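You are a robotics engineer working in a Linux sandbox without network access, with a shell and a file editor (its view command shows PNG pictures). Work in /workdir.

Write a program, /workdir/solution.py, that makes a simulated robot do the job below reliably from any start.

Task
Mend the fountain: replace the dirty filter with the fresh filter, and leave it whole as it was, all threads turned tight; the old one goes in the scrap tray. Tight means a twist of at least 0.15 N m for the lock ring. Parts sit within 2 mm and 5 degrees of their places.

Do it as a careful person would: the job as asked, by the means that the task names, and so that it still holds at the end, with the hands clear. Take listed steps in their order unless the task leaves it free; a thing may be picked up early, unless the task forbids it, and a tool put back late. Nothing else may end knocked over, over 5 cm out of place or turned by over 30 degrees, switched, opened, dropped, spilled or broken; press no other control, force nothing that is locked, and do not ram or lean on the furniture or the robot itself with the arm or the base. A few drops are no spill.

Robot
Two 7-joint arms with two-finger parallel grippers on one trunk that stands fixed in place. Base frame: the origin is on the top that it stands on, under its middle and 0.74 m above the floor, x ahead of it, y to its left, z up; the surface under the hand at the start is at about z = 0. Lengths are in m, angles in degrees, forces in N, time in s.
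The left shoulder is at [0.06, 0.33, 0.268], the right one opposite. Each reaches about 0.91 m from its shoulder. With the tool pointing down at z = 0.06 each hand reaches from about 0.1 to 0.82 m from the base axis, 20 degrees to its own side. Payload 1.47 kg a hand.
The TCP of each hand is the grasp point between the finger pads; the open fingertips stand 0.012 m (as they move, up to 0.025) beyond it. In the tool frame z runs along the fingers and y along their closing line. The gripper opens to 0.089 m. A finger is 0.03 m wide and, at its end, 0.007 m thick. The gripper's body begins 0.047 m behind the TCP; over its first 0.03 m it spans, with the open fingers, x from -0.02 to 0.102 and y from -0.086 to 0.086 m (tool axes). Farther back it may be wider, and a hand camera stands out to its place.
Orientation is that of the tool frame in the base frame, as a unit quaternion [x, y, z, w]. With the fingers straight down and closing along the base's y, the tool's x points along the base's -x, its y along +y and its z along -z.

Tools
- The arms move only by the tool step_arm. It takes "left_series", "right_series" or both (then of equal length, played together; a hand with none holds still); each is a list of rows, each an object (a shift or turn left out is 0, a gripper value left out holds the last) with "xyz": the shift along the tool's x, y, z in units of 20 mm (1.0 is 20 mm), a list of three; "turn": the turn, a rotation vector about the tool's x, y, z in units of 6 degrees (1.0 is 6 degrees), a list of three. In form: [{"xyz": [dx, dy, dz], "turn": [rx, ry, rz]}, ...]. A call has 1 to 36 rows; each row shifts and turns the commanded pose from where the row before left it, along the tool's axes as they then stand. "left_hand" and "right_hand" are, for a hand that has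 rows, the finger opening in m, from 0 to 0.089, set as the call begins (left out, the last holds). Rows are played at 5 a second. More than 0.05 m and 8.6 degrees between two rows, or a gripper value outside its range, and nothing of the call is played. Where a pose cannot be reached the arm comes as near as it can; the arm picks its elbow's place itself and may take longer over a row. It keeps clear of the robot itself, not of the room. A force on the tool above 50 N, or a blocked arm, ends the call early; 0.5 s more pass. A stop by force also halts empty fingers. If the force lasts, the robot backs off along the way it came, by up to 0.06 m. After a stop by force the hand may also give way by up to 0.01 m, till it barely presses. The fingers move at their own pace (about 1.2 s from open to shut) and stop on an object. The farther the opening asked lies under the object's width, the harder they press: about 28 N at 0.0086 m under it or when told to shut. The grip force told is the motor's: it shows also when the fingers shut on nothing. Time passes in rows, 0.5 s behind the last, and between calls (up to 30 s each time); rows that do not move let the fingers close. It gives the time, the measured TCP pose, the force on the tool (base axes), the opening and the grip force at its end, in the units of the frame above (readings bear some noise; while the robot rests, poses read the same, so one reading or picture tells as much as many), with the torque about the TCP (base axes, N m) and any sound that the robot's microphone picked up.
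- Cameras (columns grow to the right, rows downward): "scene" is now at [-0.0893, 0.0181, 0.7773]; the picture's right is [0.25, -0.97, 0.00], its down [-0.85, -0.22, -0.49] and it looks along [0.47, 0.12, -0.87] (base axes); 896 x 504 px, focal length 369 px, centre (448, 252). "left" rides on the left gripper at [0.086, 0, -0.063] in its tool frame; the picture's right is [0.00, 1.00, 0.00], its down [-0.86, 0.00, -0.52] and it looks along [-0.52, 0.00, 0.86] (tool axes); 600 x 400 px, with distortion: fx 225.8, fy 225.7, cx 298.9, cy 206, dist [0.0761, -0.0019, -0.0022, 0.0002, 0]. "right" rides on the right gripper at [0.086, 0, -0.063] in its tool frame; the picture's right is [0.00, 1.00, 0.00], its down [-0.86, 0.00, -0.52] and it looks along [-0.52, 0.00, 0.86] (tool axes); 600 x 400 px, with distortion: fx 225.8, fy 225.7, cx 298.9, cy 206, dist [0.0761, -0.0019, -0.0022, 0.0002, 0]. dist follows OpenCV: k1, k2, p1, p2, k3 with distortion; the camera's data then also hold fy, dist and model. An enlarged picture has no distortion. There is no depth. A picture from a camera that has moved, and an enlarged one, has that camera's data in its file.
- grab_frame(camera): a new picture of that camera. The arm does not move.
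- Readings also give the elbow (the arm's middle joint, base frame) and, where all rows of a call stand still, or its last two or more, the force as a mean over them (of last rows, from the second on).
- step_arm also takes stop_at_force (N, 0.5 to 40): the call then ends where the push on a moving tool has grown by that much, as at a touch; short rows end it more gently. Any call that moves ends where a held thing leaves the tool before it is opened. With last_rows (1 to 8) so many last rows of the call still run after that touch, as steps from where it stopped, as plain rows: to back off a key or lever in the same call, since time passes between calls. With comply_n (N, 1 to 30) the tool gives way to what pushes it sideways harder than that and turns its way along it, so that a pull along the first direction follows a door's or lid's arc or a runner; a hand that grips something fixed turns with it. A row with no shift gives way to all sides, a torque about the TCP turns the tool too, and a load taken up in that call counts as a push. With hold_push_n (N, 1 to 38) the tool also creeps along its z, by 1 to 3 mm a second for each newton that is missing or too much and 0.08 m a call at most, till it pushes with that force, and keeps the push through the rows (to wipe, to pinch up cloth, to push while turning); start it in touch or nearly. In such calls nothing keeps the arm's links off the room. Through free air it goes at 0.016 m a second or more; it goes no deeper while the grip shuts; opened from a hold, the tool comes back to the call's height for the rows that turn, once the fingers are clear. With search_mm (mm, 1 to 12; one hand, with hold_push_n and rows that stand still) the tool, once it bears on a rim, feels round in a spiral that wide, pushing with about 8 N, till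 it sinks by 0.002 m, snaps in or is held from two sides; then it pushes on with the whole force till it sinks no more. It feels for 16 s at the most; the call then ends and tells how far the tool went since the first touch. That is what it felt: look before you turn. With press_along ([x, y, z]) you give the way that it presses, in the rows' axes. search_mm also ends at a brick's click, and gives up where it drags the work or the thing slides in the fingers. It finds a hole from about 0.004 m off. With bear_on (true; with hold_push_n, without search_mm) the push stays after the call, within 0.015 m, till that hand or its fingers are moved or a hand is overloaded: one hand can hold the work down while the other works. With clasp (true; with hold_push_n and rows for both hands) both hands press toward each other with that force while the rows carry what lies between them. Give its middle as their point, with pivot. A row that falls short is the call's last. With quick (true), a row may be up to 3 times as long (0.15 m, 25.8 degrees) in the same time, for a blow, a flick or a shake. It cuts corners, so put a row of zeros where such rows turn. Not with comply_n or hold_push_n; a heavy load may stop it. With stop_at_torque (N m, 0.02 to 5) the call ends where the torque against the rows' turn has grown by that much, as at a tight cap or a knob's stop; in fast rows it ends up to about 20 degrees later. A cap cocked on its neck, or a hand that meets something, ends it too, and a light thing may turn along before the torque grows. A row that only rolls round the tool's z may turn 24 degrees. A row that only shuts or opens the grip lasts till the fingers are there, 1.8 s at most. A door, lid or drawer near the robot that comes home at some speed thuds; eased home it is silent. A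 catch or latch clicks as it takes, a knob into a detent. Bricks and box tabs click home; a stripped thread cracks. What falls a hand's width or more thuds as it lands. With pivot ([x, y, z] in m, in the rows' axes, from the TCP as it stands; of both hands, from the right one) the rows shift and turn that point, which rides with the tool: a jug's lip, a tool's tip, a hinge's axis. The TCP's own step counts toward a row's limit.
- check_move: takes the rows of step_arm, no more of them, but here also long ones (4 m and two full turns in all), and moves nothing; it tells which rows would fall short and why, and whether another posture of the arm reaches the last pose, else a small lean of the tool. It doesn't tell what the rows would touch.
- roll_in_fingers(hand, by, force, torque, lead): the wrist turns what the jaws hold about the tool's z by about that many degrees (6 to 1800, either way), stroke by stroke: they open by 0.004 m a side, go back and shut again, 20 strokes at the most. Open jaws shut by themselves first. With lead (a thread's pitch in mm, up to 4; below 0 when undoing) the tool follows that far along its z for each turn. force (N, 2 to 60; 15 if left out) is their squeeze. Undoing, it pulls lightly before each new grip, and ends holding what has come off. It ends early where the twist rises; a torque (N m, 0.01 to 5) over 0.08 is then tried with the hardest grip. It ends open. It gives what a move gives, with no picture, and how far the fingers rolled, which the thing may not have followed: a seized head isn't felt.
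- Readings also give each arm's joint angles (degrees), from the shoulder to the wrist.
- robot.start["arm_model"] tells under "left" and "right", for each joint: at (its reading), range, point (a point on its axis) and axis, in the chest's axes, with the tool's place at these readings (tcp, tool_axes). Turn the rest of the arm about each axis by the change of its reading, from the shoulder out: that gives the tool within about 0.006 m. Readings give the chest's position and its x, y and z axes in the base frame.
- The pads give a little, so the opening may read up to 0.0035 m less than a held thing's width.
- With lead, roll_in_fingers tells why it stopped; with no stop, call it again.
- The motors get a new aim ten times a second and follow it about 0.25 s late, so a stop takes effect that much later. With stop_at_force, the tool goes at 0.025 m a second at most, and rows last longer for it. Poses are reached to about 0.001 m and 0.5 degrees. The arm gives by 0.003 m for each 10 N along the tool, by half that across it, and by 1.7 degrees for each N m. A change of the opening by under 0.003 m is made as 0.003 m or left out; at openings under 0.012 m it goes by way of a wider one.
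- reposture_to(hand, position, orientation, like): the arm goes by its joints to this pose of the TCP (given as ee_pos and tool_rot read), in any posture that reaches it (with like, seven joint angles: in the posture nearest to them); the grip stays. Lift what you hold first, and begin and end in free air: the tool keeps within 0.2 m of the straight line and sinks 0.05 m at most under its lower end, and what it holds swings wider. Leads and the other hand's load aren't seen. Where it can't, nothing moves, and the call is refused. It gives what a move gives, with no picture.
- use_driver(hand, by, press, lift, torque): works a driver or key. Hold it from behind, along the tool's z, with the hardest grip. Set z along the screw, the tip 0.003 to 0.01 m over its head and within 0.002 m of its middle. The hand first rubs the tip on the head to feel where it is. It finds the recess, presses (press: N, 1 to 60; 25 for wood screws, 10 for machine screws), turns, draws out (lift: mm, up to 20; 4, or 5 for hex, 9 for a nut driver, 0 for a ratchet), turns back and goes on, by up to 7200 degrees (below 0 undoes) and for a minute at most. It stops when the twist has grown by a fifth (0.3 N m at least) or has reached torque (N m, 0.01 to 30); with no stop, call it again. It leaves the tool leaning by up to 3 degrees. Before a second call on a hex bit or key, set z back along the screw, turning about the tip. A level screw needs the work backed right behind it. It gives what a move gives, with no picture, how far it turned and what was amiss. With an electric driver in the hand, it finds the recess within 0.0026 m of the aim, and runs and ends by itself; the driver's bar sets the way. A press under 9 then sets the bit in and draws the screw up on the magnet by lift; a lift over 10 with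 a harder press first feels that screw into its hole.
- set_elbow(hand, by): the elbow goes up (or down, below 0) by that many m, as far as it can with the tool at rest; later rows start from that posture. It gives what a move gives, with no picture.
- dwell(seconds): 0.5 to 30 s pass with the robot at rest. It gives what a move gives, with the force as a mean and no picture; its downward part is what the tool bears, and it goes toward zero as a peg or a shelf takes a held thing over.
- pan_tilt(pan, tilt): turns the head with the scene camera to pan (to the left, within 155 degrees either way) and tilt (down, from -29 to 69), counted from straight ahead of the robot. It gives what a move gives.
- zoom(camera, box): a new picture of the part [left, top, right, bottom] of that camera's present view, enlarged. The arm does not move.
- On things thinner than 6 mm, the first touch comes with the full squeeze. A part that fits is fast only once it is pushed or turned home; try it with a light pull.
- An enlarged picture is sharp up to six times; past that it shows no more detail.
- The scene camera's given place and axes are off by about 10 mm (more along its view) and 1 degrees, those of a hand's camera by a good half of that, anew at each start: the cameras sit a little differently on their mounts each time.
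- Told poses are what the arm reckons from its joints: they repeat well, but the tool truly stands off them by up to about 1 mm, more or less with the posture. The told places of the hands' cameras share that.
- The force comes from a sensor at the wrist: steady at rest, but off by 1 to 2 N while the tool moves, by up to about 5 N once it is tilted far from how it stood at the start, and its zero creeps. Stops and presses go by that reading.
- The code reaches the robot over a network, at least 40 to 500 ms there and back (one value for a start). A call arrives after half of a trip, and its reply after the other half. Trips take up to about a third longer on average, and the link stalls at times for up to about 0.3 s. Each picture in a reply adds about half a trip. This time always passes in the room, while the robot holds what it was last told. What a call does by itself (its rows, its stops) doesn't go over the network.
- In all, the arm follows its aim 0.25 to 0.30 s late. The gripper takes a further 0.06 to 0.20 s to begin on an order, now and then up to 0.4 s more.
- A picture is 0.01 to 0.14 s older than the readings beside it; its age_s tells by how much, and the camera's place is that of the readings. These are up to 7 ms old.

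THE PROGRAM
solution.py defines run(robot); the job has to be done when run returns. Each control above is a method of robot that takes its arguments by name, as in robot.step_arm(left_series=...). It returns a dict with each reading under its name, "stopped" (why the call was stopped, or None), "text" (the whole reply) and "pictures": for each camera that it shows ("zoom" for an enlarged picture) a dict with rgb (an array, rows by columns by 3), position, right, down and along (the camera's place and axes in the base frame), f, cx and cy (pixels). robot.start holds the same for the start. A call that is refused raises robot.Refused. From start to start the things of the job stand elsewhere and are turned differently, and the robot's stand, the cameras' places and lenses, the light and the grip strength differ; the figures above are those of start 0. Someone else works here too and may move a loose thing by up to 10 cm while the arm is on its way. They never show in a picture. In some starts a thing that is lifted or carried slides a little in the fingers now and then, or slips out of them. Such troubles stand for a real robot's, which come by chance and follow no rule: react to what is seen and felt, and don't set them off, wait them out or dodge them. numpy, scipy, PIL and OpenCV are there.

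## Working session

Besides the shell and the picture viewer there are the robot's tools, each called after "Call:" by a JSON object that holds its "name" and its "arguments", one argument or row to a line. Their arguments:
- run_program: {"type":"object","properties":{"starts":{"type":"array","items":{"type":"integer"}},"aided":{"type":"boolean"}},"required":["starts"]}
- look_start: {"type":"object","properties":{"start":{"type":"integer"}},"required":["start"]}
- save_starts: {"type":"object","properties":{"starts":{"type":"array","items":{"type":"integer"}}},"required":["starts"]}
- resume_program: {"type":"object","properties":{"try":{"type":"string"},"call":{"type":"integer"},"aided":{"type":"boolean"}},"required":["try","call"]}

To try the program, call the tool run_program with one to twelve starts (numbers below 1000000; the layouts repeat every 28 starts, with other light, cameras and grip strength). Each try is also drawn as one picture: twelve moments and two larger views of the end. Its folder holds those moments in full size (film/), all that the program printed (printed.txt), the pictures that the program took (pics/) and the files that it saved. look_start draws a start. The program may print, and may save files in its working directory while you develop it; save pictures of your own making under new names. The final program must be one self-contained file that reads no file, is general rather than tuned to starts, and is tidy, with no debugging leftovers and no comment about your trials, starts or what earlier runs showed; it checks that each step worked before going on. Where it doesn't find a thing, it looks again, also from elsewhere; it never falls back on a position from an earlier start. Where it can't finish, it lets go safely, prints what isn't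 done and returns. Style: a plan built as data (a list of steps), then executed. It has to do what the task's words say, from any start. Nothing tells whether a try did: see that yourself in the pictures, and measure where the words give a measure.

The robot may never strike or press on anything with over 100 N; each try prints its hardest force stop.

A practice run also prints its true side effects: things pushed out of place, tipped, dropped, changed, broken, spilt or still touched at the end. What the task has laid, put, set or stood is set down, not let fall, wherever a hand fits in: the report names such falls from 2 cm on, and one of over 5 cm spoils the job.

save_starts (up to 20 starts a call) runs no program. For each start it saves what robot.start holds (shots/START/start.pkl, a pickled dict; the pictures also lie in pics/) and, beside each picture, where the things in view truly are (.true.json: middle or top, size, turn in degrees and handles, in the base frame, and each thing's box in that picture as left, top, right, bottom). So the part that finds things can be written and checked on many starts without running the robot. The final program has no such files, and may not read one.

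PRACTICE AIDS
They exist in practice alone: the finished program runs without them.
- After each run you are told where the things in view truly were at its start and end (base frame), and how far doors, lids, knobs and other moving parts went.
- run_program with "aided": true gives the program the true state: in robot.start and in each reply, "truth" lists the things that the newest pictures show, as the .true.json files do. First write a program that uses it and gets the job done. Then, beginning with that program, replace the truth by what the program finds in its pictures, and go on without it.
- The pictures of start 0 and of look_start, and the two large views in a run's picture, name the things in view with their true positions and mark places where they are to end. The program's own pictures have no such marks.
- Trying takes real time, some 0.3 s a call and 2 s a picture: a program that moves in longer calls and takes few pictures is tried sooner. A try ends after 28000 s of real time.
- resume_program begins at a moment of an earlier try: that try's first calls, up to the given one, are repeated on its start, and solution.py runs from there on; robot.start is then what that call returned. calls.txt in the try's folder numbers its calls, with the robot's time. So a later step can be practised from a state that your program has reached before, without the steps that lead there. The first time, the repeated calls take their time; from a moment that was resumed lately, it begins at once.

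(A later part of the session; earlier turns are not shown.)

```bash
cd /workdir && cat src/d_vision.py src/e_room.py
```

```text
# ---------------------------------------------------------------- seeing

# How far a fit may stray from its guess: shifts in mm and turns, in the base axes.
FREE = (10, 10, 10, 8, 8, 20)
LYING = (10, 10, 1, 0.5, 0.5, 20)


def told_pose(picture):
    pose = np.eye(4)
    pose[:3] = np.transpose([picture[key] for key in ("right", "down", "along", "position")])
    return pose


def lens_of(picture):
    matrix = np.array([[picture["f"], 0, picture["cx"]], [0, picture["f"], picture["cy"]], [0, 0, 1]])
    return matrix, np.array(picture.get("dist", np.zeros(5)), float)


class View:
    """An undistorted picture with its camera's pose, its edges, and the shapes that block it."""

    def __init__(self, picture, camera, blockers):
        self.focal, self.centre = picture["f"], np.array([picture["cx"], picture["cy"]])
        self.told, self.camera, self.blockers = told_pose(picture), camera, blockers
        self.rgb = cv2.GaussianBlur(cv2.undistort(picture["rgb"], *lens_of(picture)).astype(np.float32), (0, 0), 1.0)
        slope = (cv2.Scharr(self.rgb, -1, 1, 0) + 1j * cv2.Scharr(self.rgb, -1, 0, 1)) / 32
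        self.power, self.grain = (np.abs(slope) ** 2).sum(2), (slope ** 2).sum(2)
        self.noise = max(6 * np.median(self.power), 4.0)

    @property
    def pose(self):
        return self.told @ self.camera.error

    @property
    def eye(self):
        return self.pose[:3, 3]

    def behind(self, shape, pose):
        view = copy(self)
        view.blockers = self.blockers + [Group([shape], pose)]
        return view

    def project(self, points):
        local = (points - self.eye) @ self.pose[:3, :3]
        return self.centre + self.focal * local[..., :2] / local[..., 2:].clip(1e-3)

    def shows(self, points):
        pixels = self.project(points)
        seen = ((pixels > 3) & (pixels < np.array(self.rgb.shape[1::-1]) - 4)).all(1)
        for blocker in self.blockers:
            seen &= ~blocker.hides(points, self.eye)
        return seen

    def mask(self, colour):
        red, green, blue = np.moveaxis(self.rgb + 4, 2, 0)
        measures = np.log(red / green), np.log(green / blue), green
        return np.all([(low < value) & (value < high) for value, (low, high) in zip(measures, colour)], 0)

    def bare_table(self):
        """The pixels in wide, plain stretches of wood."""
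        wood = ndimage.binary_erosion(ndimage.binary_closing(self.mask(WOOD)), iterations=2)
        wood &= ~ndimage.maximum_filter(ndimage.binary_opening(self.mask(CLAY), iterations=2), 15)
        stretch = ndimage.label(ndimage.binary_erosion(wood & (self.power < (0.065 * self.rgb[..., 1]) ** 2)))[0]
        wide = (stretch > 0) & (np.bincount(stretch.ravel())[stretch] > 1000)
        return wood & ndimage.binary_closing(wide, iterations=5)

    def edges(self, shape, pose):
        """The points and directions of a shape's visible edges."""
        points, ways = map(np.concatenate, zip(*Group([shape], pose).edges(self.eye)))
        seen = self.behind(shape, pose).shows(points)
        return points[seen], ways[seen]

    def across(self, points, ways):
        """The pixels of edge points, and the directions across their edges."""
        pixels = self.project(points)
        return pixels, unit(self.project(points + 1e-4 * ways) - pixels)[..., ::-1] * (1, -1)

    def match(self, pixels, normals, width):
        """How far the picture's nearest edge lies from each pixel, and how clear it is."""
        steps = np.linspace(-2.5, 2.5, 21) * width
        grain = sample(self.grain, pixels[:, None] + steps[:, None] * normals[:, None])
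        strength = (grain * (normals @ (1, -1j))[:, None] ** 2).real.clip(0)
        weight = (strength if width < 2 else np.sqrt(strength * self.noise)) * np.exp(-0.5 * (steps / width) ** 2)
        peak = weight.max(1)
        return weight ** 2 @ steps / ((weight ** 2).sum(1) + 1e-9), peak / (peak + self.noise)

    def refine(self, shape, pose, slack, widths=(0.002, 0.001, 0.0005, 0.0003)):
        """Pull a shape's edges onto the picture's. Gives the share of them that match, and the pose."""
        moved = np.zeros(6)
        stiffness = np.array([*np.array(slack[:3]) / 1000, *np.radians(slack[3:])]) ** -2.0
        for width in widths:
            points, ways = self.edges(shape, pose)
            if len(points) < 20:
                return 0.0, pose
            reach = max(1.2, width * self.focal / length(points.mean(0) - self.eye))
            for _ in range(5):
                pixels, normals = self.across(points, ways)
                gap, trust = self.match(pixels, normals, reach)
                by_shift = ((self.project(points + 1e-5 * np.eye(3)[:, None]) - pixels) * normals).sum(2).T / 1e-5
                slope = np.hstack([by_shift, np.cross(points - pose[:3, 3], by_shift)])
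                weighted = slope.T * trust / (reach ** 2 + 2 * gap ** 2) / 10
                step = np.linalg.solve(weighted @ slope + np.diag(stiffness), weighted @ gap - moved * stiffness)
                change = shift(*step[:3]) @ about(pose[:3, 3], turn(*np.degrees(step[3:])))
                moved, pose, points, ways = moved + step, change @ pose, carry(change, points), ways @ change[:3, :3].T
        grain = sample(self.grain, pixels) * (normals @ (1, -1j)) ** 2
        return float(np.mean(trust * (np.abs(gap) < reach) * (np.abs(np.angle(grain)) < 0.6))), pose

    def fit(self, shape, guesses, offsets, slack, step=0.002):
        """The best fit of a shape, from each of the guesses shifted by each of the offsets."""
        blur = max(0.8, 0.5 * step * self.focal / length(guesses[0][:3, 3] - self.eye))
        field = ndimage.gaussian_filter(self.grain / (self.power + self.noise), blur)
        rough = []
        for guess in guesses:
            points, ways = self.edges(shape, guess)
            if len(points) >= 20:
                stride = len(points) // 150 + 1
                pixels, normals = self.across(points[::stride] + offsets[:, None], ways[::stride])
                scores = (sample(field, pixels) * (normals @ (1, -1j)) ** 2).real.mean(1)
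                rough.append((scores.max(), shift(*offsets[scores.argmax()]) @ guess))
        fits = [self.refine(shape, pose, slack) for _, pose in sorted(rough, key=first_of)[-3:]]
        return max(fits, key=first_of, default=(0.0, guesses[0]))

    def has_colour(self, thing, pose):
        points = carry(pose, thing.shape.faces)
        pixels = self.project(points[self.behind(thing.shape, pose).shows(points)])
        return len(pixels) < 4 or sample(self.mask(thing.colour) * 1.0, pixels).mean() > 0.5

    def patches(self, thing, z):
        """Places at a height where the thing's colour fills a patch of its size, the likeliest first."""
        cells = ground(0.004, z)
        mask = sample(self.mask(thing.colour) * 1.0, self.project(cells))
        inner, outer = thing.patch / 0.004, 1.2 * thing.patch / 0.004 + 3
        out = length(np.moveaxis(np.indices((2 * int(outer) + 1,) * 2), 0, 2) - int(outer))
        disc, border = out <= inner, (out > 1.1 * inner + 1) & (out <= outer)
        score = cv2.filter2D(mask, -1, disc / disc.sum() - border / border.sum())
        while score.max() > 0.35:
            spot = cells[np.unravel_index(score.argmax(), score.shape)]
            if self.shows(spot + circle(thing.radius, 0)[0]).mean() > 0.85:
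                yield spot
            score[length(cells - spot) < thing.patch + 0.02] = 0


def sample(image, pixels):
    return ndimage.map_coordinates(image, [pixels[..., 1], pixels[..., 0]], order=1)


def ground(step, z=0.0):
    """A grid of points over all that the arms can reach."""
    x, y = np.mgrid[-0.3:0.85:step, -0.95:0.95:step]
    return np.stack([x, y, np.full_like(x, z)], -1)


def spread(reach, step=0.002, axes=np.eye(3)[:2]):
    """Offsets that fill a disc in the plane of two axes."""
    marks = step * np.arange(-round(reach / step), round(reach / step) + 1)
    return np.array([pair for pair in product(marks, marks) if np.hypot(*pair) <= reach + step / 2]) @ axes


def spins(thing, pose):
    """The pose at all the turns about its axis that look different."""
    return [pose @ turn(z=angle) for angle in range(0, thing.period or 1, 5 if thing.radius > 0.05 else 10)]


class Camera:
    def __init__(self, rig, name, arm=None):
        picture = rig.robot.start["pictures"][name]
        self.rig, self.name, self.arm = rig, name, arm
        self.lens, self.size = lens_of(picture), np.array(picture["rgb"].shape[1::-1])
        self.mount = inverse(self.carrier) @ told_pose(picture)
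        self.error = np.eye(4)

    @property
    def carrier(self):
        return self.arm.pose if self.arm else np.eye(4)

    def view(self, picture):
        blockers = [Group([fingers(self.arm.opening)], self.arm.pose)] if self.arm else []
        return View(picture, self, blockers)

    def wide(self):
        return self.view(self.rig.call("grab_frame", camera=self.name)["pictures"][self.name])

    def close_up(self, points):
        """An enlarged view that takes in the points."""
        local = carry(inverse(self.carrier @ self.mount @ self.error), points)
        rays = (local / local[:, 2:].clip(0.01)).clip((-1.5, -1.5, 1), (1.5, 1.5, 1))
        pixels = cv2.projectPoints(rays, np.zeros(3), np.zeros(3), *self.lens)[0][:, 0].clip(0, self.size)
        half = self.size / 2 * np.clip((np.ptp(pixels, axis=0) / self.size).max(), 1 / 6, 1)
        middle = ((pixels.min(0) + pixels.max(0)) / 2).clip(half, self.size - half)
        box = np.concatenate([middle - half, middle + half]).round().tolist()
        return self.view(self.rig.call("zoom", camera=self.name, box=box)["pictures"]["zoom"])


# ---------------------------------------------------------------- the room

SHOULDER = np.array([0.06, 0.33, 0.268])
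ROBOT_PILLARS = [(0.0, 0.0, 0.055, 0.8), (0.06, 0.33, 0.06, 0.45), (0.06, -0.33, 0.06, 0.45)]
TALLEST = 0.28
LEVEL = 0.02


class Room:
    """Where the things of the job are, and how high everything else on the table may reach."""

    def __init__(self):
        self.table = 0.0
        self.poses = {}
        self.stack = {thing: shift(z=thing.seat) for thing in STACK}
        self.cells = ground(0.01)
        self.heights = np.full(self.cells.shape[:2], TALLEST)
        self.distances = None

    def pose_of(self, thing):
        return self.poses[BASIN] @ self.stack[thing] if thing in self.stack else self.poses.get(thing)

    def fountain(self, things=None):
        """The shape of the parts that are on the post, in the basin's frame."""
        base = POST if DISH in self.stack else BASIN.shape
        return Group([base] + [Group([thing.shape], seat) for thing, seat in self.stack.items()
                               if things is None or thing in things])

    def carve(self, view):
        """Nothing stands where a view sees through to the bare table."""
        bare = view.bare_table() * 1.0
        for z in np.arange(0, TALLEST, LEVEL):
            clear = sample(bare, view.project(self.cells + (0, 0, self.table + z))) > 0.9
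            self.heights[clear] = self.heights[clear].clip(max=z)
        self.distances = None

    def explain(self, thing):
        """Take a thing that has been found out of the unknown heights."""
        self.heights[length(self.cells[..., :2] - self.poses[thing][:2, 3]) < thing.radius + 0.035] = 0
        self.distances = None

    def pillars(self):
        """The known things as upright cylinders: x, y, radius and top."""
        for thing in [*self.poses, *self.stack] if BASIN in self.poses else []:
            x, y, top = carry(self.pose_of(thing), (0, 0, thing.height))
            yield thing, (x, y, thing.radius, top)
            if thing is BASIN:
                yield thing, (x, y, 0.012, self.table + POST_TIP)

    def gaps(self, points, ignored=()):
        """How far points are from all that stands on the table."""
        if self.distances is None:
            free = np.arange(0.0, 0.5, LEVEL) > np.where(self.heights > 0, self.heights + 0.001, -1)[..., None]
            self.distances = ndimage.distance_transform_edt(free, sampling=(0.01, 0.01, LEVEL))
        index = (points - self.cells[0, 0] - (0, 0, self.table)) / (0.01, 0.01, LEVEL)
        gaps = ndimage.map_coordinates(self.distances, np.moveaxis(index, -1, 0), order=1, mode="nearest")
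        for x, y, radius, top in ROBOT_PILLARS + [pillar for thing, pillar in self.pillars() if thing not in ignored]:
            beside, above = length(points[..., :2] - (x, y)) - radius, points[..., 2] - top
            gaps = np.minimum(gaps, np.where((beside > 0) & (above > 0), np.hypot(beside, above),
                                             np.maximum(beside, above)))
        return gaps

    def under(self, pose):
        """The things that a pose lies in or over."""
        return [thing for thing, (x, y, radius, _) in self.pillars() if length(pose[:2, 3] - (x, y)) < radius]

    def spots(self, thing):
        """Free places on the table for a thing, each with its cost and the turns allowed there."""
        cells = self.cells[::3, ::3].reshape(-1, 3) + (0, 0, self.table)
        spare = self.gaps(cells, [thing]) - thing.radius
        costs = 3 * length(cells[:, :2] - self.poses[BASIN][:2, 3]) + crowding(spare, 0.07)
        return [(costs[index], shift(*cells[index]), 0) for index in np.argsort(costs)[:90] if spare[index] > 0.01]


def crowding(gaps, wish):
    """A cost that grows as gaps get narrower than wished."""
    return np.where(gaps > 0, 3 * (1 - gaps / wish).clip(0) ** 2, np.inf)
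```

```bash
cd /workdir && cat src/f_arm.py dev/proxy.py build.sh dev/show.sh dev/env.py dev/ed.py
```

```text
# ---------------------------------------------------------------- the arms

WIDE_OPEN = 0.089
SHUT_TIP = 0.025
WRIST = 0.247


class Rig:
    """The robot with its newest readings and all that it has heard."""

    def __init__(self, robot):
        self.robot, self.readings, self.heard = robot, dict(robot.start), ""

    def call(self, control, **arguments):
        try:
            reply = getattr(self.robot, control)(**arguments)
        except self.robot.Refused as refusal:
            raise Trouble(f"the robot refused {control}: {refusal}") from refusal
        self.readings.update(reply)
        self.heard += str(reply.get("heard") or "")
        return reply


class Arm:
    def __init__(self, rig, room, name, side):
        self.rig, self.room, self.name, self.side = rig, room, name, side
        self.shoulder = SHOULDER * (1, side, 1)
        self.aim = self.pose
        self.camera = Camera(rig, name, self)
        self.load = None        # the thing in the fingers
        self.grip = None        # the tool's pose in that thing's frame
        self.other = None

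    def read(self, reading):
        return np.array(self.rig.readings[f"{self.name}_{reading}"])

    @property
    def pose(self):
        pose = shift(*self.read("ee_pos"))
        pose[:3, :3] = Rotation.from_quat(self.read("tool_rot")).as_matrix()
        return pose

    @property
    def opening(self):
        return float(self.read("width"))

    @property
    def load_pose(self):
        return self.pose @ inverse(self.grip)

    def wrists(self, tools):
        return tools[..., :3, 3] - WRIST * tools[..., :3, 2] - self.shoulder

    def winds(self, tools):
        """About how far the last joint is turned."""
        return wrap(heading_of(tools) - bearing(self.wrists(tools)) - 180)

    def strain(self, tools):
        """A cost that grows as the arm gets stretched, folded, wound up or close to the other arm's base."""
        wrists = self.wrists(tools)
        out = length(wrists[..., :2])
        stretch = np.abs(np.hypot(out - 0.076, wrists[..., 2]) - 0.39) / 0.25
        wind = np.abs(self.winds(tools)) / 165
        nearest = np.min([apart(tools @ shift(*point), shift(*self.other.shoulder))
                          for point in ((0, 0, 0), (0, 0, -WRIST), (0.09, 0, -0.07))], 0)
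        cost = 2 * stretch ** 6 + 2 * wind ** 6 + 0.2 * wind ** 2 + crowding(nearest - 0.13, 0.13)
        return np.where((stretch < 1) & (wind < 1) & (out > 0.14), cost, np.inf)

    def balls(self, tools, opening):
        """The centres and radii of balls that make up the hand and its load."""
        half = opening / 2
        balls = [(0, 0, -0.115, 0.05), (0, 0, -0.18, 0.055), (0, 0, -WRIST, 0.06),
                 (0.05, 0, -0.085, 0.03), (0.092, 0, -0.075, 0.028)]
        for side in (1, -1):
            balls += [(0, side * half, 0.012, 0.016), (0, side * (half + 0.012), -0.02, 0.02),
                      (0, side * (half + 0.02), -0.06, 0.026)]
        if self.load:
            balls += [(*point, 0.006) for point in carry(inverse(self.grip), self.load.shape.faces * (1, 1, 0))]
        balls = np.array(balls)
        return np.einsum("...ij,nj->...ni", tools[..., :3, :3], balls[:, :3]) + tools[..., None, :3, 3], balls[:, 3]

    def clearance(self, tools, opening, ignored=()):
        centres, radii = self.balls(tools, opening)
        return (self.room.gaps(centres, ignored) - radii).min(-1)

    def room_from_other(self, tools, opening, other_tool):
        centres, radii = self.balls(tools, opening)
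        other_centres, other_radii = self.other.balls(other_tool, self.other.opening)
        return (length(centres[..., None, :] - other_centres) - radii[:, None] - other_radii).min((-1, -2))

    def arc(self, start, goal, height, wind=0.0):
        """A way round the shoulder, not below a height, that keeps the last joint within its range."""
        def polar(tool, near):
            out = tool[:3, 3] - self.shoulder
            heading = bearing(self.wrists(tool)) + 180 + near + wrap(self.winds(tool) - near)
            lean = turn_of(turn(z=-heading) @ tool @ turn(y=180))
            return np.array([length(out[:2]), bearing(out), tool[2, 3], heading, *lean])

        first, last = polar(start, wind), polar(goal, 0.0)
        count = int(max(abs(last[1] - first[1]) / 20, abs(last[3] - first[3]) / 45)) + 2
        return [shift(*self.shoulder[:2]) @ shift(*around(radius, angle, max(z, height))) @ turn(z=heading)
                @ turn(*lean) @ turn(y=180) for radius, angle, z, heading, *lean in np.linspace(first, last, count)]

    def routes(self, goal, opening):
        """The free ways to a pose, the best first."""
        routes = []
        for height in (0.0, 0.13, 0.17, 0.21, 0.25, 0.30, 0.35):
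            route = self.arc(self.aim, goal, height, self.side * self.read("joint angles")[6]) + [goal]
            tools = np.array([self.aim] + strides([self.aim] + route, 0.015))
            gaps = np.minimum(self.clearance(tools, opening), self.room_from_other(tools, opening, self.other.pose))
            allowance = max(0.0, 0.02 - min(gaps[0], gaps[-1]))
            routes.append((height + crowding(gaps.min() + allowance, 0.03), route))
        return [route for cost, route in sorted(routes, key=first_of) if cost < np.inf]

    def rows(self, poses):
        changes = [inverse(start) @ end for start, end in zip([self.aim] + poses, poses)]
        return {f"{self.name}_series": [{"xyz": (change[:3, 3] / 0.02).tolist(),
                                         "turn": (turn_of(change) / 6).tolist()} for change in changes]}

    def can_follow(self, poses):
        text = self.rig.call("check_move", **self.rows(poses))["text"]
        if "every row is in reach" not in text: LOG("  check", self.name, poses[-1][:3, 3], round(heading_of(poses[-1])), len(poses), text[:260])  #DEV
        return "every row is in reach" in text

    def call(self, control, **arguments):
        """Run a control that moves the arm, and notice when the load is gone."""
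        reply = self.rig.call(control, **arguments)
        self.aim = self.pose
        if self.load and self.opening < self.load.width - 0.006:
            lost, self.load = self.load, None
            raise Trouble(f"the {lost.name} slipped out of the fingers")
        return reply

    def play(self, path, opening=None, **options):
        """Follow a path of short strides. Tells whether a touch stopped it."""
        if opening is not None:
            options[f"{self.name}_hand"] = opening
        for first in range(0, len(path), 36):
            part = path[first:first + 36]
            reply = self.call("step_arm", **self.rows(part), **options)
            if reply["stopped"] or "out of reach" in reply["text"]:
                return True
            if "hold_push_n" not in options:
                self.aim = part[-1]
        return False

    def move(self, poses, opening=None, pace=0.028):
        """Go through poses in free air."""
        if self.play(strides([self.aim] + poses, pace), opening) or length((self.pose - self.aim)[:3, 3]) > 0.012:
            self.aim = self.pose
            raise Trouble(f"the {self.name} arm did not get through")
        off = inverse(self.aim) @ self.pose
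        self.aim = nudged(self.aim, [*500 * off[:3, 3], *turn_of(off) / 2])

    def travel(self, goal, opening=None, then=()):
        """Go to a pose by a free way, if one leads there and on through further poses. Tells whether it did."""
        if opening is None and np.allclose(self.aim, goal, atol=0.01):
            return True
        for route in self.routes(goal, self.opening if opening is None else opening)[:2]:
            if self.can_follow(route + list(then)):
                self.move(route, opening)
                return True
        return False

    def settle(self, goal):
        """Go to a nearby pose as exactly as the arm can."""
        for _ in range(3):
            self.move([goal], pace=0.008)
            if apart(self.pose, goal) < 0.0007:
                return

    def feel(self, goal, beyond=0.0, force=4.0):
        """Go straight to a pose, slowly at the end, and so much farther. Tells whether it touched something."""
        way = (goal - self.aim)[:3, 3]
        near, end = shift(*-min(0.004, length(way)) * unit(way)) @ goal, shift(*beyond * unit(way)) @ goal
        return self.play(strides([self.aim, near], 0.005, 2.0) + strides([near, end], 0.0012), stop_at_force=force)

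    def set_fingers(self, opening):
        self.play([self.aim], opening)

    def lookout(self, angle, out=0.36):
        """A pose high beside the shoulder from which the camera looks down on the table."""
        return shift(*self.shoulder + around(out, self.side * angle, 0.13)) @ pointing(self.side * angle + 180, -25)

    def stand_by(self):
        """Get out of the other arm's way, and turn the shoulder right away from a fountain that stands next to it."""
        cramped = BASIN in self.room.poses and apart(self.room.poses[BASIN], shift(*self.shoulder)) < 0.185
        goal = self.lookout(130, 0.55) if cramped else self.lookout(50)
        if not self.travel(goal):
            raise Trouble(f"the {self.name} arm finds no way to the side")


# ======== development wrapper (not part of the final program) ========
import pickle as _pk, traceback as _tb, time as _time
_log = open('log.txt', 'w')
def LOG(*a):
    _log.write(' '.join(str(np.round(x, 4).tolist()) if isinstance(x, (np.ndarray, float)) else str(x) for x in a) + '\n'); _log.flush()
class _Proxy:
    def __init__(s, robot):
        s._r = robot; s.Refused = robot.Refused; s.start = robot.start; s.rec = []; s.state = {}; s.n = 0; s.truth = {}
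        s._note('start', {}, robot.start)
    def _note(s, name, kw, r):
        if 'time' in r: s.state = {k: v for k, v in r.items() if k.startswith(('left_', 'right_', 'time'))}
        for t in r.get('truth') or []: s.truth[t['name']] = dict(t, n=s.n)
        pics = {c: {k: v for k, v in p.items() if k != 'rgb'} for c, p in r['pictures'].items()}
        extra = {k: v for k, v in r.items() if not (k.startswith(('left_', 'right_', 'chest', 'head', 'stopped ')) or k in ('text', 'time', 'truth', 'pictures', 'arm_model') or 'joints allow' in k) and v}
        s.rec.append(dict(n=s.n, name=name, kw={k: (len(v) if 'series' in k else v) for k, v in kw.items()}, state=s.state, truth=r.get('truth'), pics=pics, extra=extra))
    def __getattr__(s, name):
        def call(**kw):
            try: r = getattr(s._r, name)(**kw)
            except s.Refused as e:
                LOG('REFUSED', name, e); raise
            if name != 'check_move': s.n += 1
            s._note(name, kw, r); return r
        return call
_run = run
def run(robot):
    global PROXY
    PROXY = _Proxy(robot); t0 = _time.time()
    try: _run(PROXY)
    except Exception: LOG(_tb.format_exc()); raise
    finally:
        LOG('real', round(_time.time() - t0), 'cpu', round(_time.process_time()))
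        _pk.dump(PROXY.rec, open('rec.pkl', 'wb'))
def CMP(thing, pose):
    t = PROXY.truth.get({'fountain': 'fountain basin'}.get(thing.name, thing.name))
    if t is None or pose is None: return
    c = carry(pose, (0, 0, 0.08 if thing is BASIN else thing.height / 2))
    LOG('      vs truth', '' if t['n'] == PROXY.n else '(old)', ((c - t['centre']) * 1000).round(1), round(float(wrap(yaw_of(pose) - t['yaw'], thing.period))) if thing.period else '', 'tilt', t['tilt'], f'[{PROXY.n}]')
#!/bin/bash
# ./build.sh dev|final
cd /workdir
if [ "$1" = final ]; then cat src/*.py | grep -v '#DEV$' > solution.py; else cat src/*.py dev/proxy.py > solution.py; fi
python3 -m py_compile solution.py && wc -l solution.py
#!/bin/bash
# compact log: joins truth lines
for d in "$@"; do echo "=== $d"; python3 - "$d" <<'PY'
import sys,re
t=open(sys.argv[1]+'/log.txt').read()
t=re.sub(r'\n\s+vs truth\s*',' || ',t).replace(' tilt 0 ',' ').replace(', ',',').replace('hand would fall short','')
print('\n'.join(l[:210] for l in t.split('\n')))
PY
done
import glob as _g
LOG=print
for _f in sorted(_g.glob('/workdir/src/*.py')): exec(compile(open(_f).read(),_f,'exec'))
exec(open('/workdir/dev/off.py').read())
def view_of(r,err=np.eye(4)):
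    h=r['cam']; p=picture(r)
    return View(p,type('C',(),dict(error=err,name=h))(),[] if h=='scene' else [Group([fingers(r['state'][h+'_width'])],tool_of(r['state'],h))])
def big(v,S,P,k=2,im=None,col=(255,0,0)):
    if im is None: im=cv2.resize(v.rgb.astype(np.uint8),None,fx=k,fy=k,interpolation=cv2.INTER_CUBIC)
    return dots(im,(v.project(v.edges(S,P)[0])+0.5)*k-0.5,col)
def truth0(s):
    T={}
    for c in('scene','left','right'): T.update({t['name']:t for t in json.load(open(f'/workdir/shots/{s%28}/pics/000_{c}.true.json'))['things']})
    return T
def sub(f,a,b,n=1):
    p='/workdir/src/'+f; s=open(p).read()
    assert s.count(a)>=1,('missing',f,a[:60])
    assert n!=1 or s.count(a)==1,('many',f,a[:60])
    open(p,'w').write(s.replace(a,b))
def span(f,a,b,new):
    p='/workdir/src/'+f; s=open(p).read(); i=s.index(a); j=s.index(b,i+1) if b else len(s)
    open(p,'w').write(s[:i]+new+s[j:])
```

```bash
cd /workdir && cat src/g_job.py
```

```text
# ---------------------------------------------------------------- the job

SURE = 0.55


def outline(pose, radius, *heights):
    return carry(pose, np.concatenate([circle(radius, z)[0] for z in heights]))


def varied(options, count=10):
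    """The cheapest of the options (cost, arm, tool pose, ...), leaving out those much like a cheaper one."""
    chosen = []
    for cost, arm, tool, *rest in sorted(options, key=first_of):
        if cost == np.inf or len(chosen) == count:
            break
        if not any(arm is other and apart(tool, like) < 0.05 and length((tool - like)[:3, 1]) < 0.4
                   for other, like, *_ in chosen):
            chosen.append((arm, tool, *rest))
    return chosen


class Job:
    def __init__(self, robot):
        self.rig, self.room = Rig(robot), Room()
        left, right = self.arms = Arm(self.rig, self.room, "left", 1), Arm(self.rig, self.room, "right", -1)
        left.other, right.other = right, left
        self.head = Camera(self.rig, "scene")
        self.overviews, self.sightings = [], []

    # Looking

    def look_round(self):
        """Wide views of the table from the head and from both hands."""
        for arm in self.arms:
            arm.stand_by()
        yield self.head.wide()
        for arm in self.arms:
            for angle in (50, 0, -50):
                if arm.travel(arm.lookout(angle)):
                    yield arm.camera.wide()
            arm.stand_by()

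    def survey(self):
        self.overviews = []
        for view in self.look_round():
            self.overviews.append(view)
            self.room.carve(view)
            if BASIN not in self.room.poses:
                self.spot_fountain(view)
        if BASIN not in self.room.poses:
            raise Trouble("the fountain is not to be seen")

    def spot_fountain(self, wide):
        """Find the whole fountain by its petals."""
        flower = Group([PETALS.shape, Group([CAP.shape], shift(z=CAP.seat - PETALS.seat))])
        for spot in islice(wide.patches(PETALS, PETALS.seat), 2):
            view = wide.camera.close_up(outline(shift(*spot), 0.11, -0.07, 0.0))
            top = view.fit(flower, spins(PETALS, shift(*spot)), spread(0.024), LYING)[1]
            guesses = [top @ turn(*around(tilt, angle)) @ shift(z=-PETALS.seat)
                       for tilt, count in ((0, 1), (5, 6), (10, 12), (14, 18)) for angle in range(0, 360, 360 // count)]
            if self.sight(view, guesses, spread(0.006)):
                self.room.explain(BASIN)
                return

    def sight(self, view, guesses, offsets):
        """Fit the whole fountain in a view, and work out from all such views where it and the cameras truly are."""
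        quality, pose = view.fit(self.room.fountain([DISH, RING, PETALS, CAP]), guesses, offsets, FREE, 0.003)
        LOG("  sight", view.camera.name, round(quality, 2), pose[:3, 3], round(tilt_of(pose), 1))  #DEV
        if quality < SURE:
            return False
        self.sightings.append((view, inverse(view.pose) @ pose))
        cameras = [self.head] + [arm.camera for arm in self.arms]
        marks = np.vstack([around(0.07, np.arange(0, 360, 90), 0.08), around(0.03, np.arange(0, 360, 120), 0.15)])

        def misfit(changes):
            errors = dict(zip(cameras, changes[6:].reshape(3, 6)))
            rays = [unit(carry(inverse(nudged(view.told, errors[view.camera])) @ nudged(pose, changes[:6]), marks))
                    - unit(carry(seen, marks)) for view, seen in self.sightings]
            return np.concatenate([np.ravel(rays) / 0.002, changes[6:] / np.tile([7, 7, 12, 0.6, 0.6, 0.6], 3)])

        changes = least_squares(misfit, np.zeros(24)).x.reshape(4, 6)
        for camera, change in zip(cameras, changes[1:]):
            camera.error = nudged(np.eye(4), change)
        self.room.poses[BASIN] = nudged(pose, changes[0])
        self.changes = changes  #DEV
        return True

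    def calibrate(self):
        """Look at the fountain with each hand from sides that differ as much as can be."""
        for arm in self.arms:
            arm.other.stand_by()
            middle = shift(*carry(self.room.poses[BASIN], (0, 0, 0.11)))
            tools = np.array([middle @ pointing(heading, lean) @ shift(z=-0.14)
                              for heading in range(0, 360, 20) for lean in (-25, 0, 25)])
            costs = arm.strain(tools) + crowding(arm.clearance(tools, WIDE_OPEN), 0.03)
            novelty, count = np.full(len(tools), 2.0), 0
            while count < 4 and costs.min() < np.inf:
                best = np.argmax(novelty - costs)
                costs[best] = np.inf
                if arm.travel(tools[best], WIDE_OPEN):
                    view = arm.camera.close_up(self.fountain_outline(0.02))
                    self.room.carve(view)
                    offsets = np.vstack([spread(0.03, 0.003) + (0, 0, z) for z in np.linspace(-0.024, 0.024, 7)])
                    count += self.sight(view, [self.room.poses[BASIN]], offsets)
                    changes = (tools - tools[best])[:, :3, :3]
                    novelty = np.minimum(novelty, length(changes[:, :, 1]) + 2 * length(changes[:, 2]))
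        if len(self.sightings) < 4:
            raise Trouble("the fountain could not be seen from enough sides")
        pose = self.room.poses[BASIN]
        self.room.table = outline(pose, BASIN_FOOT, 0.0)[:, 2].min()
        self.room.explain(BASIN)
        LOG("  calibrated", self.changes[1:].round(1), "table", self.room.table); CMP(BASIN, pose)  #DEV

    def fountain_outline(self, margin):
        pose = self.room.poses[BASIN]
        return np.vstack([outline(pose, BASIN.radius + margin, 0.08), outline(pose, 0.02 + margin, 0.17)])

    def spot(self, view, thing):
        """The best fit of a thing lying anywhere on the table in a view."""
        view = view.behind(Group([BASIN.shape, self.room.fountain()]), self.room.poses[BASIN])
        fits = [view.fit(thing.shape, spins(thing, shift(*spot[:2], self.room.table)), spread(0.02, 0.003), LYING, 0.003)
                for spot in islice(view.patches(thing, self.room.table + thing.height / 2), 4)]
        return max([fit for fit in fits if view.has_colour(thing, fit[1])], key=first_of, default=(0.0, None))

    def find(self, thing):
        quality, pose = max((self.spot(view, thing) for view in self.overviews), key=first_of)
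        LOG("  find", thing.name, round(quality, 2))  #DEV
        if quality < SURE:
            self.search(thing)
        else:
            self.room.poses[thing] = pose
        self.room.explain(thing)
        CMP(thing, self.room.poses[thing])  #DEV

    def search(self, thing, arm=None):
        """Look for a thing from one place after another."""
        self.room.poses.pop(thing, None)
        for wide in chain([arm.camera.wide()] if arm else [], self.look_round()):
            quality, pose = self.spot(wide, thing)
            LOG("  search", thing.name, wide.camera.name, round(quality, 2))  #DEV
            if quality > 0.3 and self.measure(wide.camera, thing, pose):
                return
        raise Trouble(f"the {thing.name} is not to be seen")

    def measure(self, camera, thing, guess):
        """Fit a thing that lies near a guessed pose. Tells whether it is there."""
        view = camera.close_up(outline(guess, thing.radius + 0.02, 0.0, thing.height))
        view = view.behind(Group([BASIN.shape, self.room.fountain()]), self.room.poses[BASIN])
        quality, pose = view.fit(thing.shape, spins(thing, guess), spread(0.016), LYING)
        LOG("  measure", thing.name, round(quality, 2), view.has_colour(thing, pose)); CMP(thing, pose)  #DEV
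        if quality < SURE or not view.has_colour(thing, pose):
            return False
        self.room.poses[thing] = shift(z=guess[2, 3] - pose[2, 3]) @ upright(pose)
        return True

    def measure_fountain(self, view):
        quality, pose = view.fit(self.room.fountain(), [self.room.poses[BASIN]], spread(0.016), LYING)
        LOG("  fountain", round(quality, 2)); CMP(BASIN, pose)  #DEV
        if quality < SURE:
            raise Trouble("the fountain is not where it was")
        self.room.poses[BASIN] = shift(*carry(pose, (0, 0, 0.12))) @ turn(z=yaw_of(pose)) @ shift(z=-0.12)

    def measure_on_post(self, arm, thing):
        """Where the fountain stands, and how its top part sits on it."""
        view = arm.camera.close_up(self.fountain_outline(0.005))
        self.measure_fountain(view)
        basin = self.room.poses[BASIN]
        view = view.behind(self.room.fountain(set(self.room.stack) - {thing}), basin)
        quality, pose = view.fit(thing.shape, spins(thing, self.room.pose_of(thing)), spread(0.002), (0.7, 0.7, 3, 2, 2, 20))
        LOG("  on post", thing.name, round(quality, 2), view.has_colour(thing, pose), ((inverse(basin) @ pose)[:3, 3] * 1000 - (0, 0, thing.seat * 1000)).round(1), round(tilt_of(pose), 1)); CMP(thing, pose)  #DEV
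        if quality < 0.4 or not view.has_colour(thing, pose):
            raise Trouble(f"the {thing.name} is not on the post")
        self.room.stack[thing] = shift(z=thing.seat) @ turn(z=yaw_of(inverse(basin) @ pose))
        return inverse(basin) @ pose

    def measure_load(self, arm, also=np.zeros((0, 3))):
        """See how the thing sits in the fingers. Gives the view past it."""
        thing, guess = arm.load, arm.load_pose
        view = arm.camera.close_up(np.vstack([outline(guess, thing.radius + 0.012, 0.0, thing.height), also]))
        quality, pose = view.fit(thing.shape, [guess], spread(0.008, axes=arm.pose[:3, ::2].T), (2, 2, 2, 4, 4, 4))
        steady = view.refine(thing.shape, guess, (0.2, 0.2, 0.2, 0.5, 0.5, 2), widths=(0.0005, 0.0003))
        qs = round(quality, 2), round(steady[0], 2)  #DEV
        if steady[0] > quality - 0.1:
            quality, pose = steady
        change = inverse(arm.pose) @ pose @ inverse(guess) @ arm.pose  #DEV
        LOG("  load", arm.name, thing.name, qs, ((inverse(arm.pose) @ (pose - guess))[:3, 3] * 1000).round(1), turn_of(change).round(1)); CMP(thing, pose)  #DEV
        if quality > 0.4:
            arm.grip = inverse(pose) @ arm.pose
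        return view.behind(thing.shape, arm.load_pose)

    # Choosing how to hold and where to put

    def rise(self, thing, pose):
        """The lift that takes a thing clear of where it is."""
        if BASIN in self.room.under(pose):
            return shift(z=self.room.table + POST_TIP + 0.025 - pose[2, 3])
        return shift(z=0.045 + 0.7 * thing.radius)

    def effort(self, arm, thing, pose, tools):
        """The costs of tool poses at which the hand has a thing at about a pose."""
        hovers, opening = self.rise(thing, pose) @ tools, thing.width + GAPE
        ignored = [thing] + self.room.under(pose)
        gaps = np.minimum(arm.clearance(tools, opening, ignored), arm.clearance(hovers, opening, ignored))
        return np.maximum(arm.strain(tools), arm.strain(hovers)) + crowding(gaps, 0.04)

    def placings(self, arm, thing, grip, places):
        """The ways to put down a thing, as cost, arm, tool pose and thing's pose."""
        for cost, pose, period in places:
            poses = pose @ TURNS[::max(1, period // 15)]
            yield from zip(cost + self.effort(arm, thing, pose, poses @ grip), repeat(arm), poses @ grip, poses)

    def holds(self, thing, places):
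        """The arms and grips with which a thing can be taken to one of the places, the easiest first."""
        pose, options = self.room.pose_of(thing), []
        grips, kinds = TURNS @ thing.grip(0), max(1, places[0][2] // 15)
        for arm in self.arms:
            ends = [min(map(first_of, self.placings(arm, thing, grip, places))) for grip in grips[:kinds]]
            costs = self.effort(arm, thing, pose, pose @ grips) + np.resize(ends, len(grips))
            options += zip(costs + apart(arm.aim, pose), repeat(arm), pose @ grips)
        LOG("  holds", thing.name, [(arm.name[0], round(float(cost), 1), round(heading_of(grip))) for cost, arm, grip in sorted(options, key=first_of)[:1]], sum(o[0] < np.inf for o in options))  #DEV
        return varied(options)

    def parking(self, thing):
        """Free places for a thing that leave the best one for the dish."""
        if thing is DISH or DISH not in self.room.stack:
            return self.room.spots(thing)
        kept = min((option for arm in self.arms for option in self.placings(arm, DISH, DISH.grip(0), self.room.spots(DISH))),
                   key=first_of, default=(0, shift(x=9.0)))[-1]
        return [spot for spot in self.room.spots(thing) if apart(spot[1], kept) > DISH.radius + thing.radius + 0.03]

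    def seat(self, thing):
        return [(0.0, self.room.poses[BASIN] @ shift(z=thing.seat), thing.period)]

    def in_tray(self):
        return [(0.0, self.room.poses[TRAY] @ shift(z=TRAY_FLOOR), 0)]

    # Handling

    def reach_for(self, thing, places):
        """Bring an open hand over a thing and look at it. Gives the arm and the tool pose that holds the thing."""
        for _ in range(4):
            if self.room.pose_of(thing) is None:
                self.search(thing)
            guess = self.room.pose_of(thing)
            for arm, tool in self.holds(thing, places):
                arm.other.stand_by()
                if arm.travel(self.rise(thing, guess) @ tool, thing.width + GAPE, then=[tool]):
                    break
            else:
                raise Trouble(f"no hand can get at the {thing.name}")
            if thing in self.room.stack:
                self.measure_on_post(arm, thing)
            elif not self.measure(arm.camera, thing, guess):
                self.search(thing, arm)
                continue
            pose = self.room.pose_of(thing)
            return arm, pose @ thing.grip(heading_of(tool) - yaw_of(pose))
        raise Trouble(f"the {thing.name} does not stay where it is seen")

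    def seize(self, arm, thing, tool):
        arm.settle(shift(z=arm.aim[2, 3] - tool[2, 3]) @ tool)
        if arm.feel(tool, force=5.0) and arm.pose[2, 3] > tool[2, 3] + 0.003:
            raise Trouble(f"something is in the way of the {thing.name}")
        if apart(arm.pose, tool) > 0.001:
            arm.settle(tool)
        arm.set_fingers(0.0)
        LOG("  seized", arm.opening, ((arm.pose - tool)[:3, 3] * 1000).round(1), arm.read("contact_force"))  #DEV
        if abs(arm.opening - thing.width) > 0.004:
            raise Trouble(f"the fingers missed the {thing.name}")
        arm.load, arm.grip = thing, inverse(self.room.pose_of(thing)) @ arm.pose

    def pick_up(self, thing, places):
        """Take a thing from the post or the table, with a hand that can bring it to one of the places."""
        for arm in self.arms:
            if arm.load is thing:
                return arm
        arm, tool = self.reach_for(thing, places)
        top = (self.rise(thing, self.room.pose_of(thing)) @ tool)[2, 3]
        if thing is CAP and CAP in self.room.stack:
            self.pull_cap(arm, tool)
        else:
            self.seize(arm, thing, tool)
        if thing is RING and RING in self.room.stack:
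            self.unscrew(arm)
        if arm.feel(shift(z=top - arm.aim[2, 3]) @ arm.aim, force=11.0):
            raise Trouble(f"the {thing.name} does not come free")
        self.room.stack.pop(thing, None)
        self.room.poses.pop(thing, None)
        arm.other.stand_by()
        return arm

    def hold_down(self, helper, beside):
        """Press the dish down with shut fingertips, clear of the other hand at a tool pose."""
        basin = self.room.poses[BASIN]
        tools = np.array([basin @ turn(z=angle) @ shift(-0.057, 0, DISH_FLOOR) @ turn(y=-lean) @ pointing(roll)
                          @ shift(z=-SHUT_TIP) for angle in range(0, 360, 15) for lean in (35, 45)
                          for roll in (0, 90, -90, 180) if (lean, roll) != (45, 0)])
        ignored = [BASIN, DISH]
        gaps = np.minimum(helper.clearance(tools, 0.0, ignored) + 0.02, helper.room_from_other(tools, 0.0, beside))
        costs = helper.strain(tools) + crowding(gaps, 0.05)
        costs += 0.5 * length(unit(tools[:, :2, 3] - basin[:2, 3]) + unit(helper.other.shoulder[:2] - basin[:2, 3]))
        for cost, tool in sorted(zip(costs, tools), key=first_of)[:20]:
            if cost < np.inf and helper.travel(shift(z=0.02) @ tool @ shift(z=-0.05), 0.0, then=[tool]):
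                break
        else:
            raise Trouble("the other hand cannot get at the dish to hold it down")
        LOG("  helper", round(float(cost), 2), round(heading_of(tool)), tool[:3, 2], helper.read("joint angles"))  #DEV
        clear = helper.aim
        if helper.feel(shift(z=0.012) @ tool) or not helper.feel(tool, beyond=0.008):
            raise Trouble("the dish is not felt where it is seen")
        helper.play([helper.aim] * 8, hold_push_n=24, bear_on=True, press_along=(-tool[2, :3]).tolist())
        return clear

    def pull_cap(self, arm, tool):
        helper = arm.other
        clear = self.hold_down(helper, tool)
        self.measure_on_post(arm, CAP)
        self.seize(arm, CAP, shift(*(self.room.pose_of(CAP) - tool)[:2, 3]) @ tool)
        if arm.play(strides([arm.aim, shift(z=0.033) @ arm.aim], 0.0015)) or arm.read("contact_force")[2] < -6:
            raise Trouble("the nozzle cap does not come off")
        helper.play(strides([helper.aim, shift(z=0.02) @ helper.aim], 0.005))
        helper.aim = helper.pose
        helper.move([clear])

    def unscrew(self, arm):
        for _ in range(5):
            stopped = arm.call("roll_in_fingers", hand=arm.name, by=-720, lead=-PITCH)["stopped"]
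            if "come off" in str(stopped):
                arm.set_fingers(0.0)
                return
        raise Trouble("the lock ring does not come off")

    def bring(self, arm, places):
        """Carry the load to above the easiest of the places. Gives the pose that it is to have there."""
        for _, tool, pose in varied(self.placings(arm, arm.load, arm.grip, places)):
            if arm.travel(self.rise(arm.load, pose) @ tool, then=[tool]):
                return pose
        raise Trouble(f"no way is free for the {arm.load.name}")

    def let_go(self, arm):
        thing, pose, arm.load = arm.load, arm.load_pose, None
        arm.set_fingers(thing.width + GAPE)
        arm.move([self.rise(thing, pose) @ arm.aim], pace=0.012)

    def set_down(self, arm, pose):
        thing = arm.load
        arm.move([shift(z=0.03) @ pose @ arm.grip], pace=0.012)
        touched = arm.feel(pose @ arm.grip, beyond=0.008, force=3.0)
        LOG("  set down", touched, ((arm.load_pose - pose)[:3, 3] * 1000).round(1), pose[:3, 3])  #DEV
        if not touched or arm.load_pose[2, 3] > pose[2, 3] + 0.006:
            raise Trouble(f"the {thing.name} does not come to rest where it should")
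        self.let_go(arm)
        if not self.measure(arm.camera, thing, pose):
            raise Trouble(f"the {thing.name} is not seen where it was put")

    def take_off(self, thing):
        if thing not in self.room.stack and all(arm.load is not thing for arm in self.arms):
            return self.search(thing)
        arm = self.pick_up(thing, self.parking(thing))
        pose = self.bring(arm, self.parking(thing))
        self.measure_load(arm)
        self.set_down(arm, pose)

    def scrap(self, thing):
        arm = self.pick_up(thing, self.in_tray())
        pose = self.bring(arm, self.in_tray())
        self.measure_load(arm)
        self.set_down(arm, pose)

    def put_on(self, thing):
        """String a thing on the post, down to its seat."""
        arm = self.pick_up(thing, self.seat(thing))
        seat = inverse(self.room.poses[BASIN]) @ self.bring(arm, self.seat(thing))
        view = self.measure_load(arm, self.fountain_outline(0.0))
        if thing is not DISH:
            self.measure_fountain(view)
        pose = self.room.poses[BASIN] @ seat
        arm.settle(shift(z=POST_TIP + 0.006 - thing.seat) @ pose @ arm.grip)
        rest = pose[2, 3] + {RING: 0.006, CAP: 0.002}.get(thing, 0.0)
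        for attempt in range(6):
            touched = arm.feel(shift(z=min(rest - arm.load_pose[2, 3], -0.001)) @ arm.aim, beyond=0.005)
            LOG("  lowered", touched, ((arm.load_pose - pose)[:3, 3] * 1000).round(1), arm.read("contact_force"))  #DEV
            if arm.load_pose[2, 3] < rest + 0.0025:
                break
            arm.play([arm.aim] * 5, hold_push_n=6, search_mm=4, press_along=(-arm.aim[2, :3]).tolist())
        else:
            raise Trouble(f"the {thing.name} does not go down the post")
        self.let_go(arm)
        self.room.stack[thing] = shift(z=rest - pose[2, 3]) @ seat
        self.measure_on_post(arm, thing)

    def tighten(self, thing):
        self.room.stack[thing] = shift(z=thing.seat + 0.006)
        arm, tool = self.reach_for(thing, self.seat(thing))
        self.seize(arm, thing, shift(z=0.0055) @ tool)
        arm.load = None
        for _ in range(6):
            reply = arm.call("roll_in_fingers", hand=arm.name, by=720, lead=PITCH, torque=TWIST)
            LOG("  rolled", reply["stopped"], reply.get("fingers rolled"), ((arm.pose - tool)[:3, 3] * 1000).round(1))  #DEV
            if reply["stopped"]:
                break
        arm.set_fingers(thing.width + GAPE)
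        arm.move([self.rise(thing, self.room.pose_of(thing)) @ arm.aim], pace=0.012)
        self.measure_on_post(arm, thing)

    def press_home(self, thing):
        arm, tool = self.reach_for(thing, self.seat(thing))
        top = shift(z=self.room.pose_of(thing)[2, 3] + thing.height + SHUT_TIP - tool[2, 3]) @ tool
        arm.set_fingers(0.0)
        arm.settle(shift(z=0.01) @ top)
        arm.feel(top, beyond=0.004)
        for force in (20, 30, 38):
            arm.play([arm.aim] * 8, hold_push_n=force)
            LOG("  pressed", force, self.rig.heard, ((arm.pose - top)[:3, 3] * 1000).round(1), arm.read("contact_force"))  #DEV
            if "snap" in self.rig.heard:
                break
        arm.play(strides([arm.aim, shift(z=0.03) @ arm.aim], 0.006))
        arm.aim = arm.pose
        arm.set_fingers(0.06)
        self.measure_on_post(arm, thing)

    def withdraw(self):
        for arm in self.arms:
            arm.stand_by()


# ---------------------------------------------------------------- the plan

GAPE = 0.022
PITCH = 2
TWIST = 0.25
BASIN_FOOT = 0.06
DISH_FLOOR = 0.078
TURNS = np.array([turn(z=angle) for angle in range(0, 360, 15)])

PLAN = [
    ("survey the table", Job.survey),
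    ("calibrate the cameras", Job.calibrate),
    ("find the scrap tray", Job.find, TRAY),
    ("find the fresh filter", Job.find, FRESH_FILTER),
    ("pull off the nozzle cap", Job.take_off, CAP),
    ("take off the petal ring", Job.take_off, PETALS),
    ("take off the flower stem", Job.take_off, STEM),
    ("unscrew the lock ring", Job.take_off, RING),
    ("take off the drinking dish", Job.take_off, DISH),
    ("put the dirty filter in the scrap tray", Job.scrap, DIRTY_FILTER),
    ("put in the fresh filter", Job.put_on, FRESH_FILTER),
    ("put back the drinking dish", Job.put_on, DISH),
    ("put back the lock ring", Job.put_on, RING),
    ("tighten the lock ring", Job.tighten, RING),
    ("put back the flower stem", Job.put_on, STEM),
    ("put back the petal ring", Job.put_on, PETALS),
    ("put back the nozzle cap", Job.put_on, CAP),
    ("press the nozzle cap home", Job.press_home, CAP),
    ("take the hands clear", Job.withdraw),
]


def run(robot):
    job = Job(robot)
    for title, action, *things in PLAN:
        LOG(f"[{PROXY.n}] t={job.rig.readings['time']}", title)  #DEV
        try:
            action(job, *things)
        except Trouble as trouble:
            LOG("TROUBLE", trouble)  #DEV
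            print(f"Not done: {title}: {trouble}")
            for arm in job.arms: arm.camera.wide()  #DEV
            return
```

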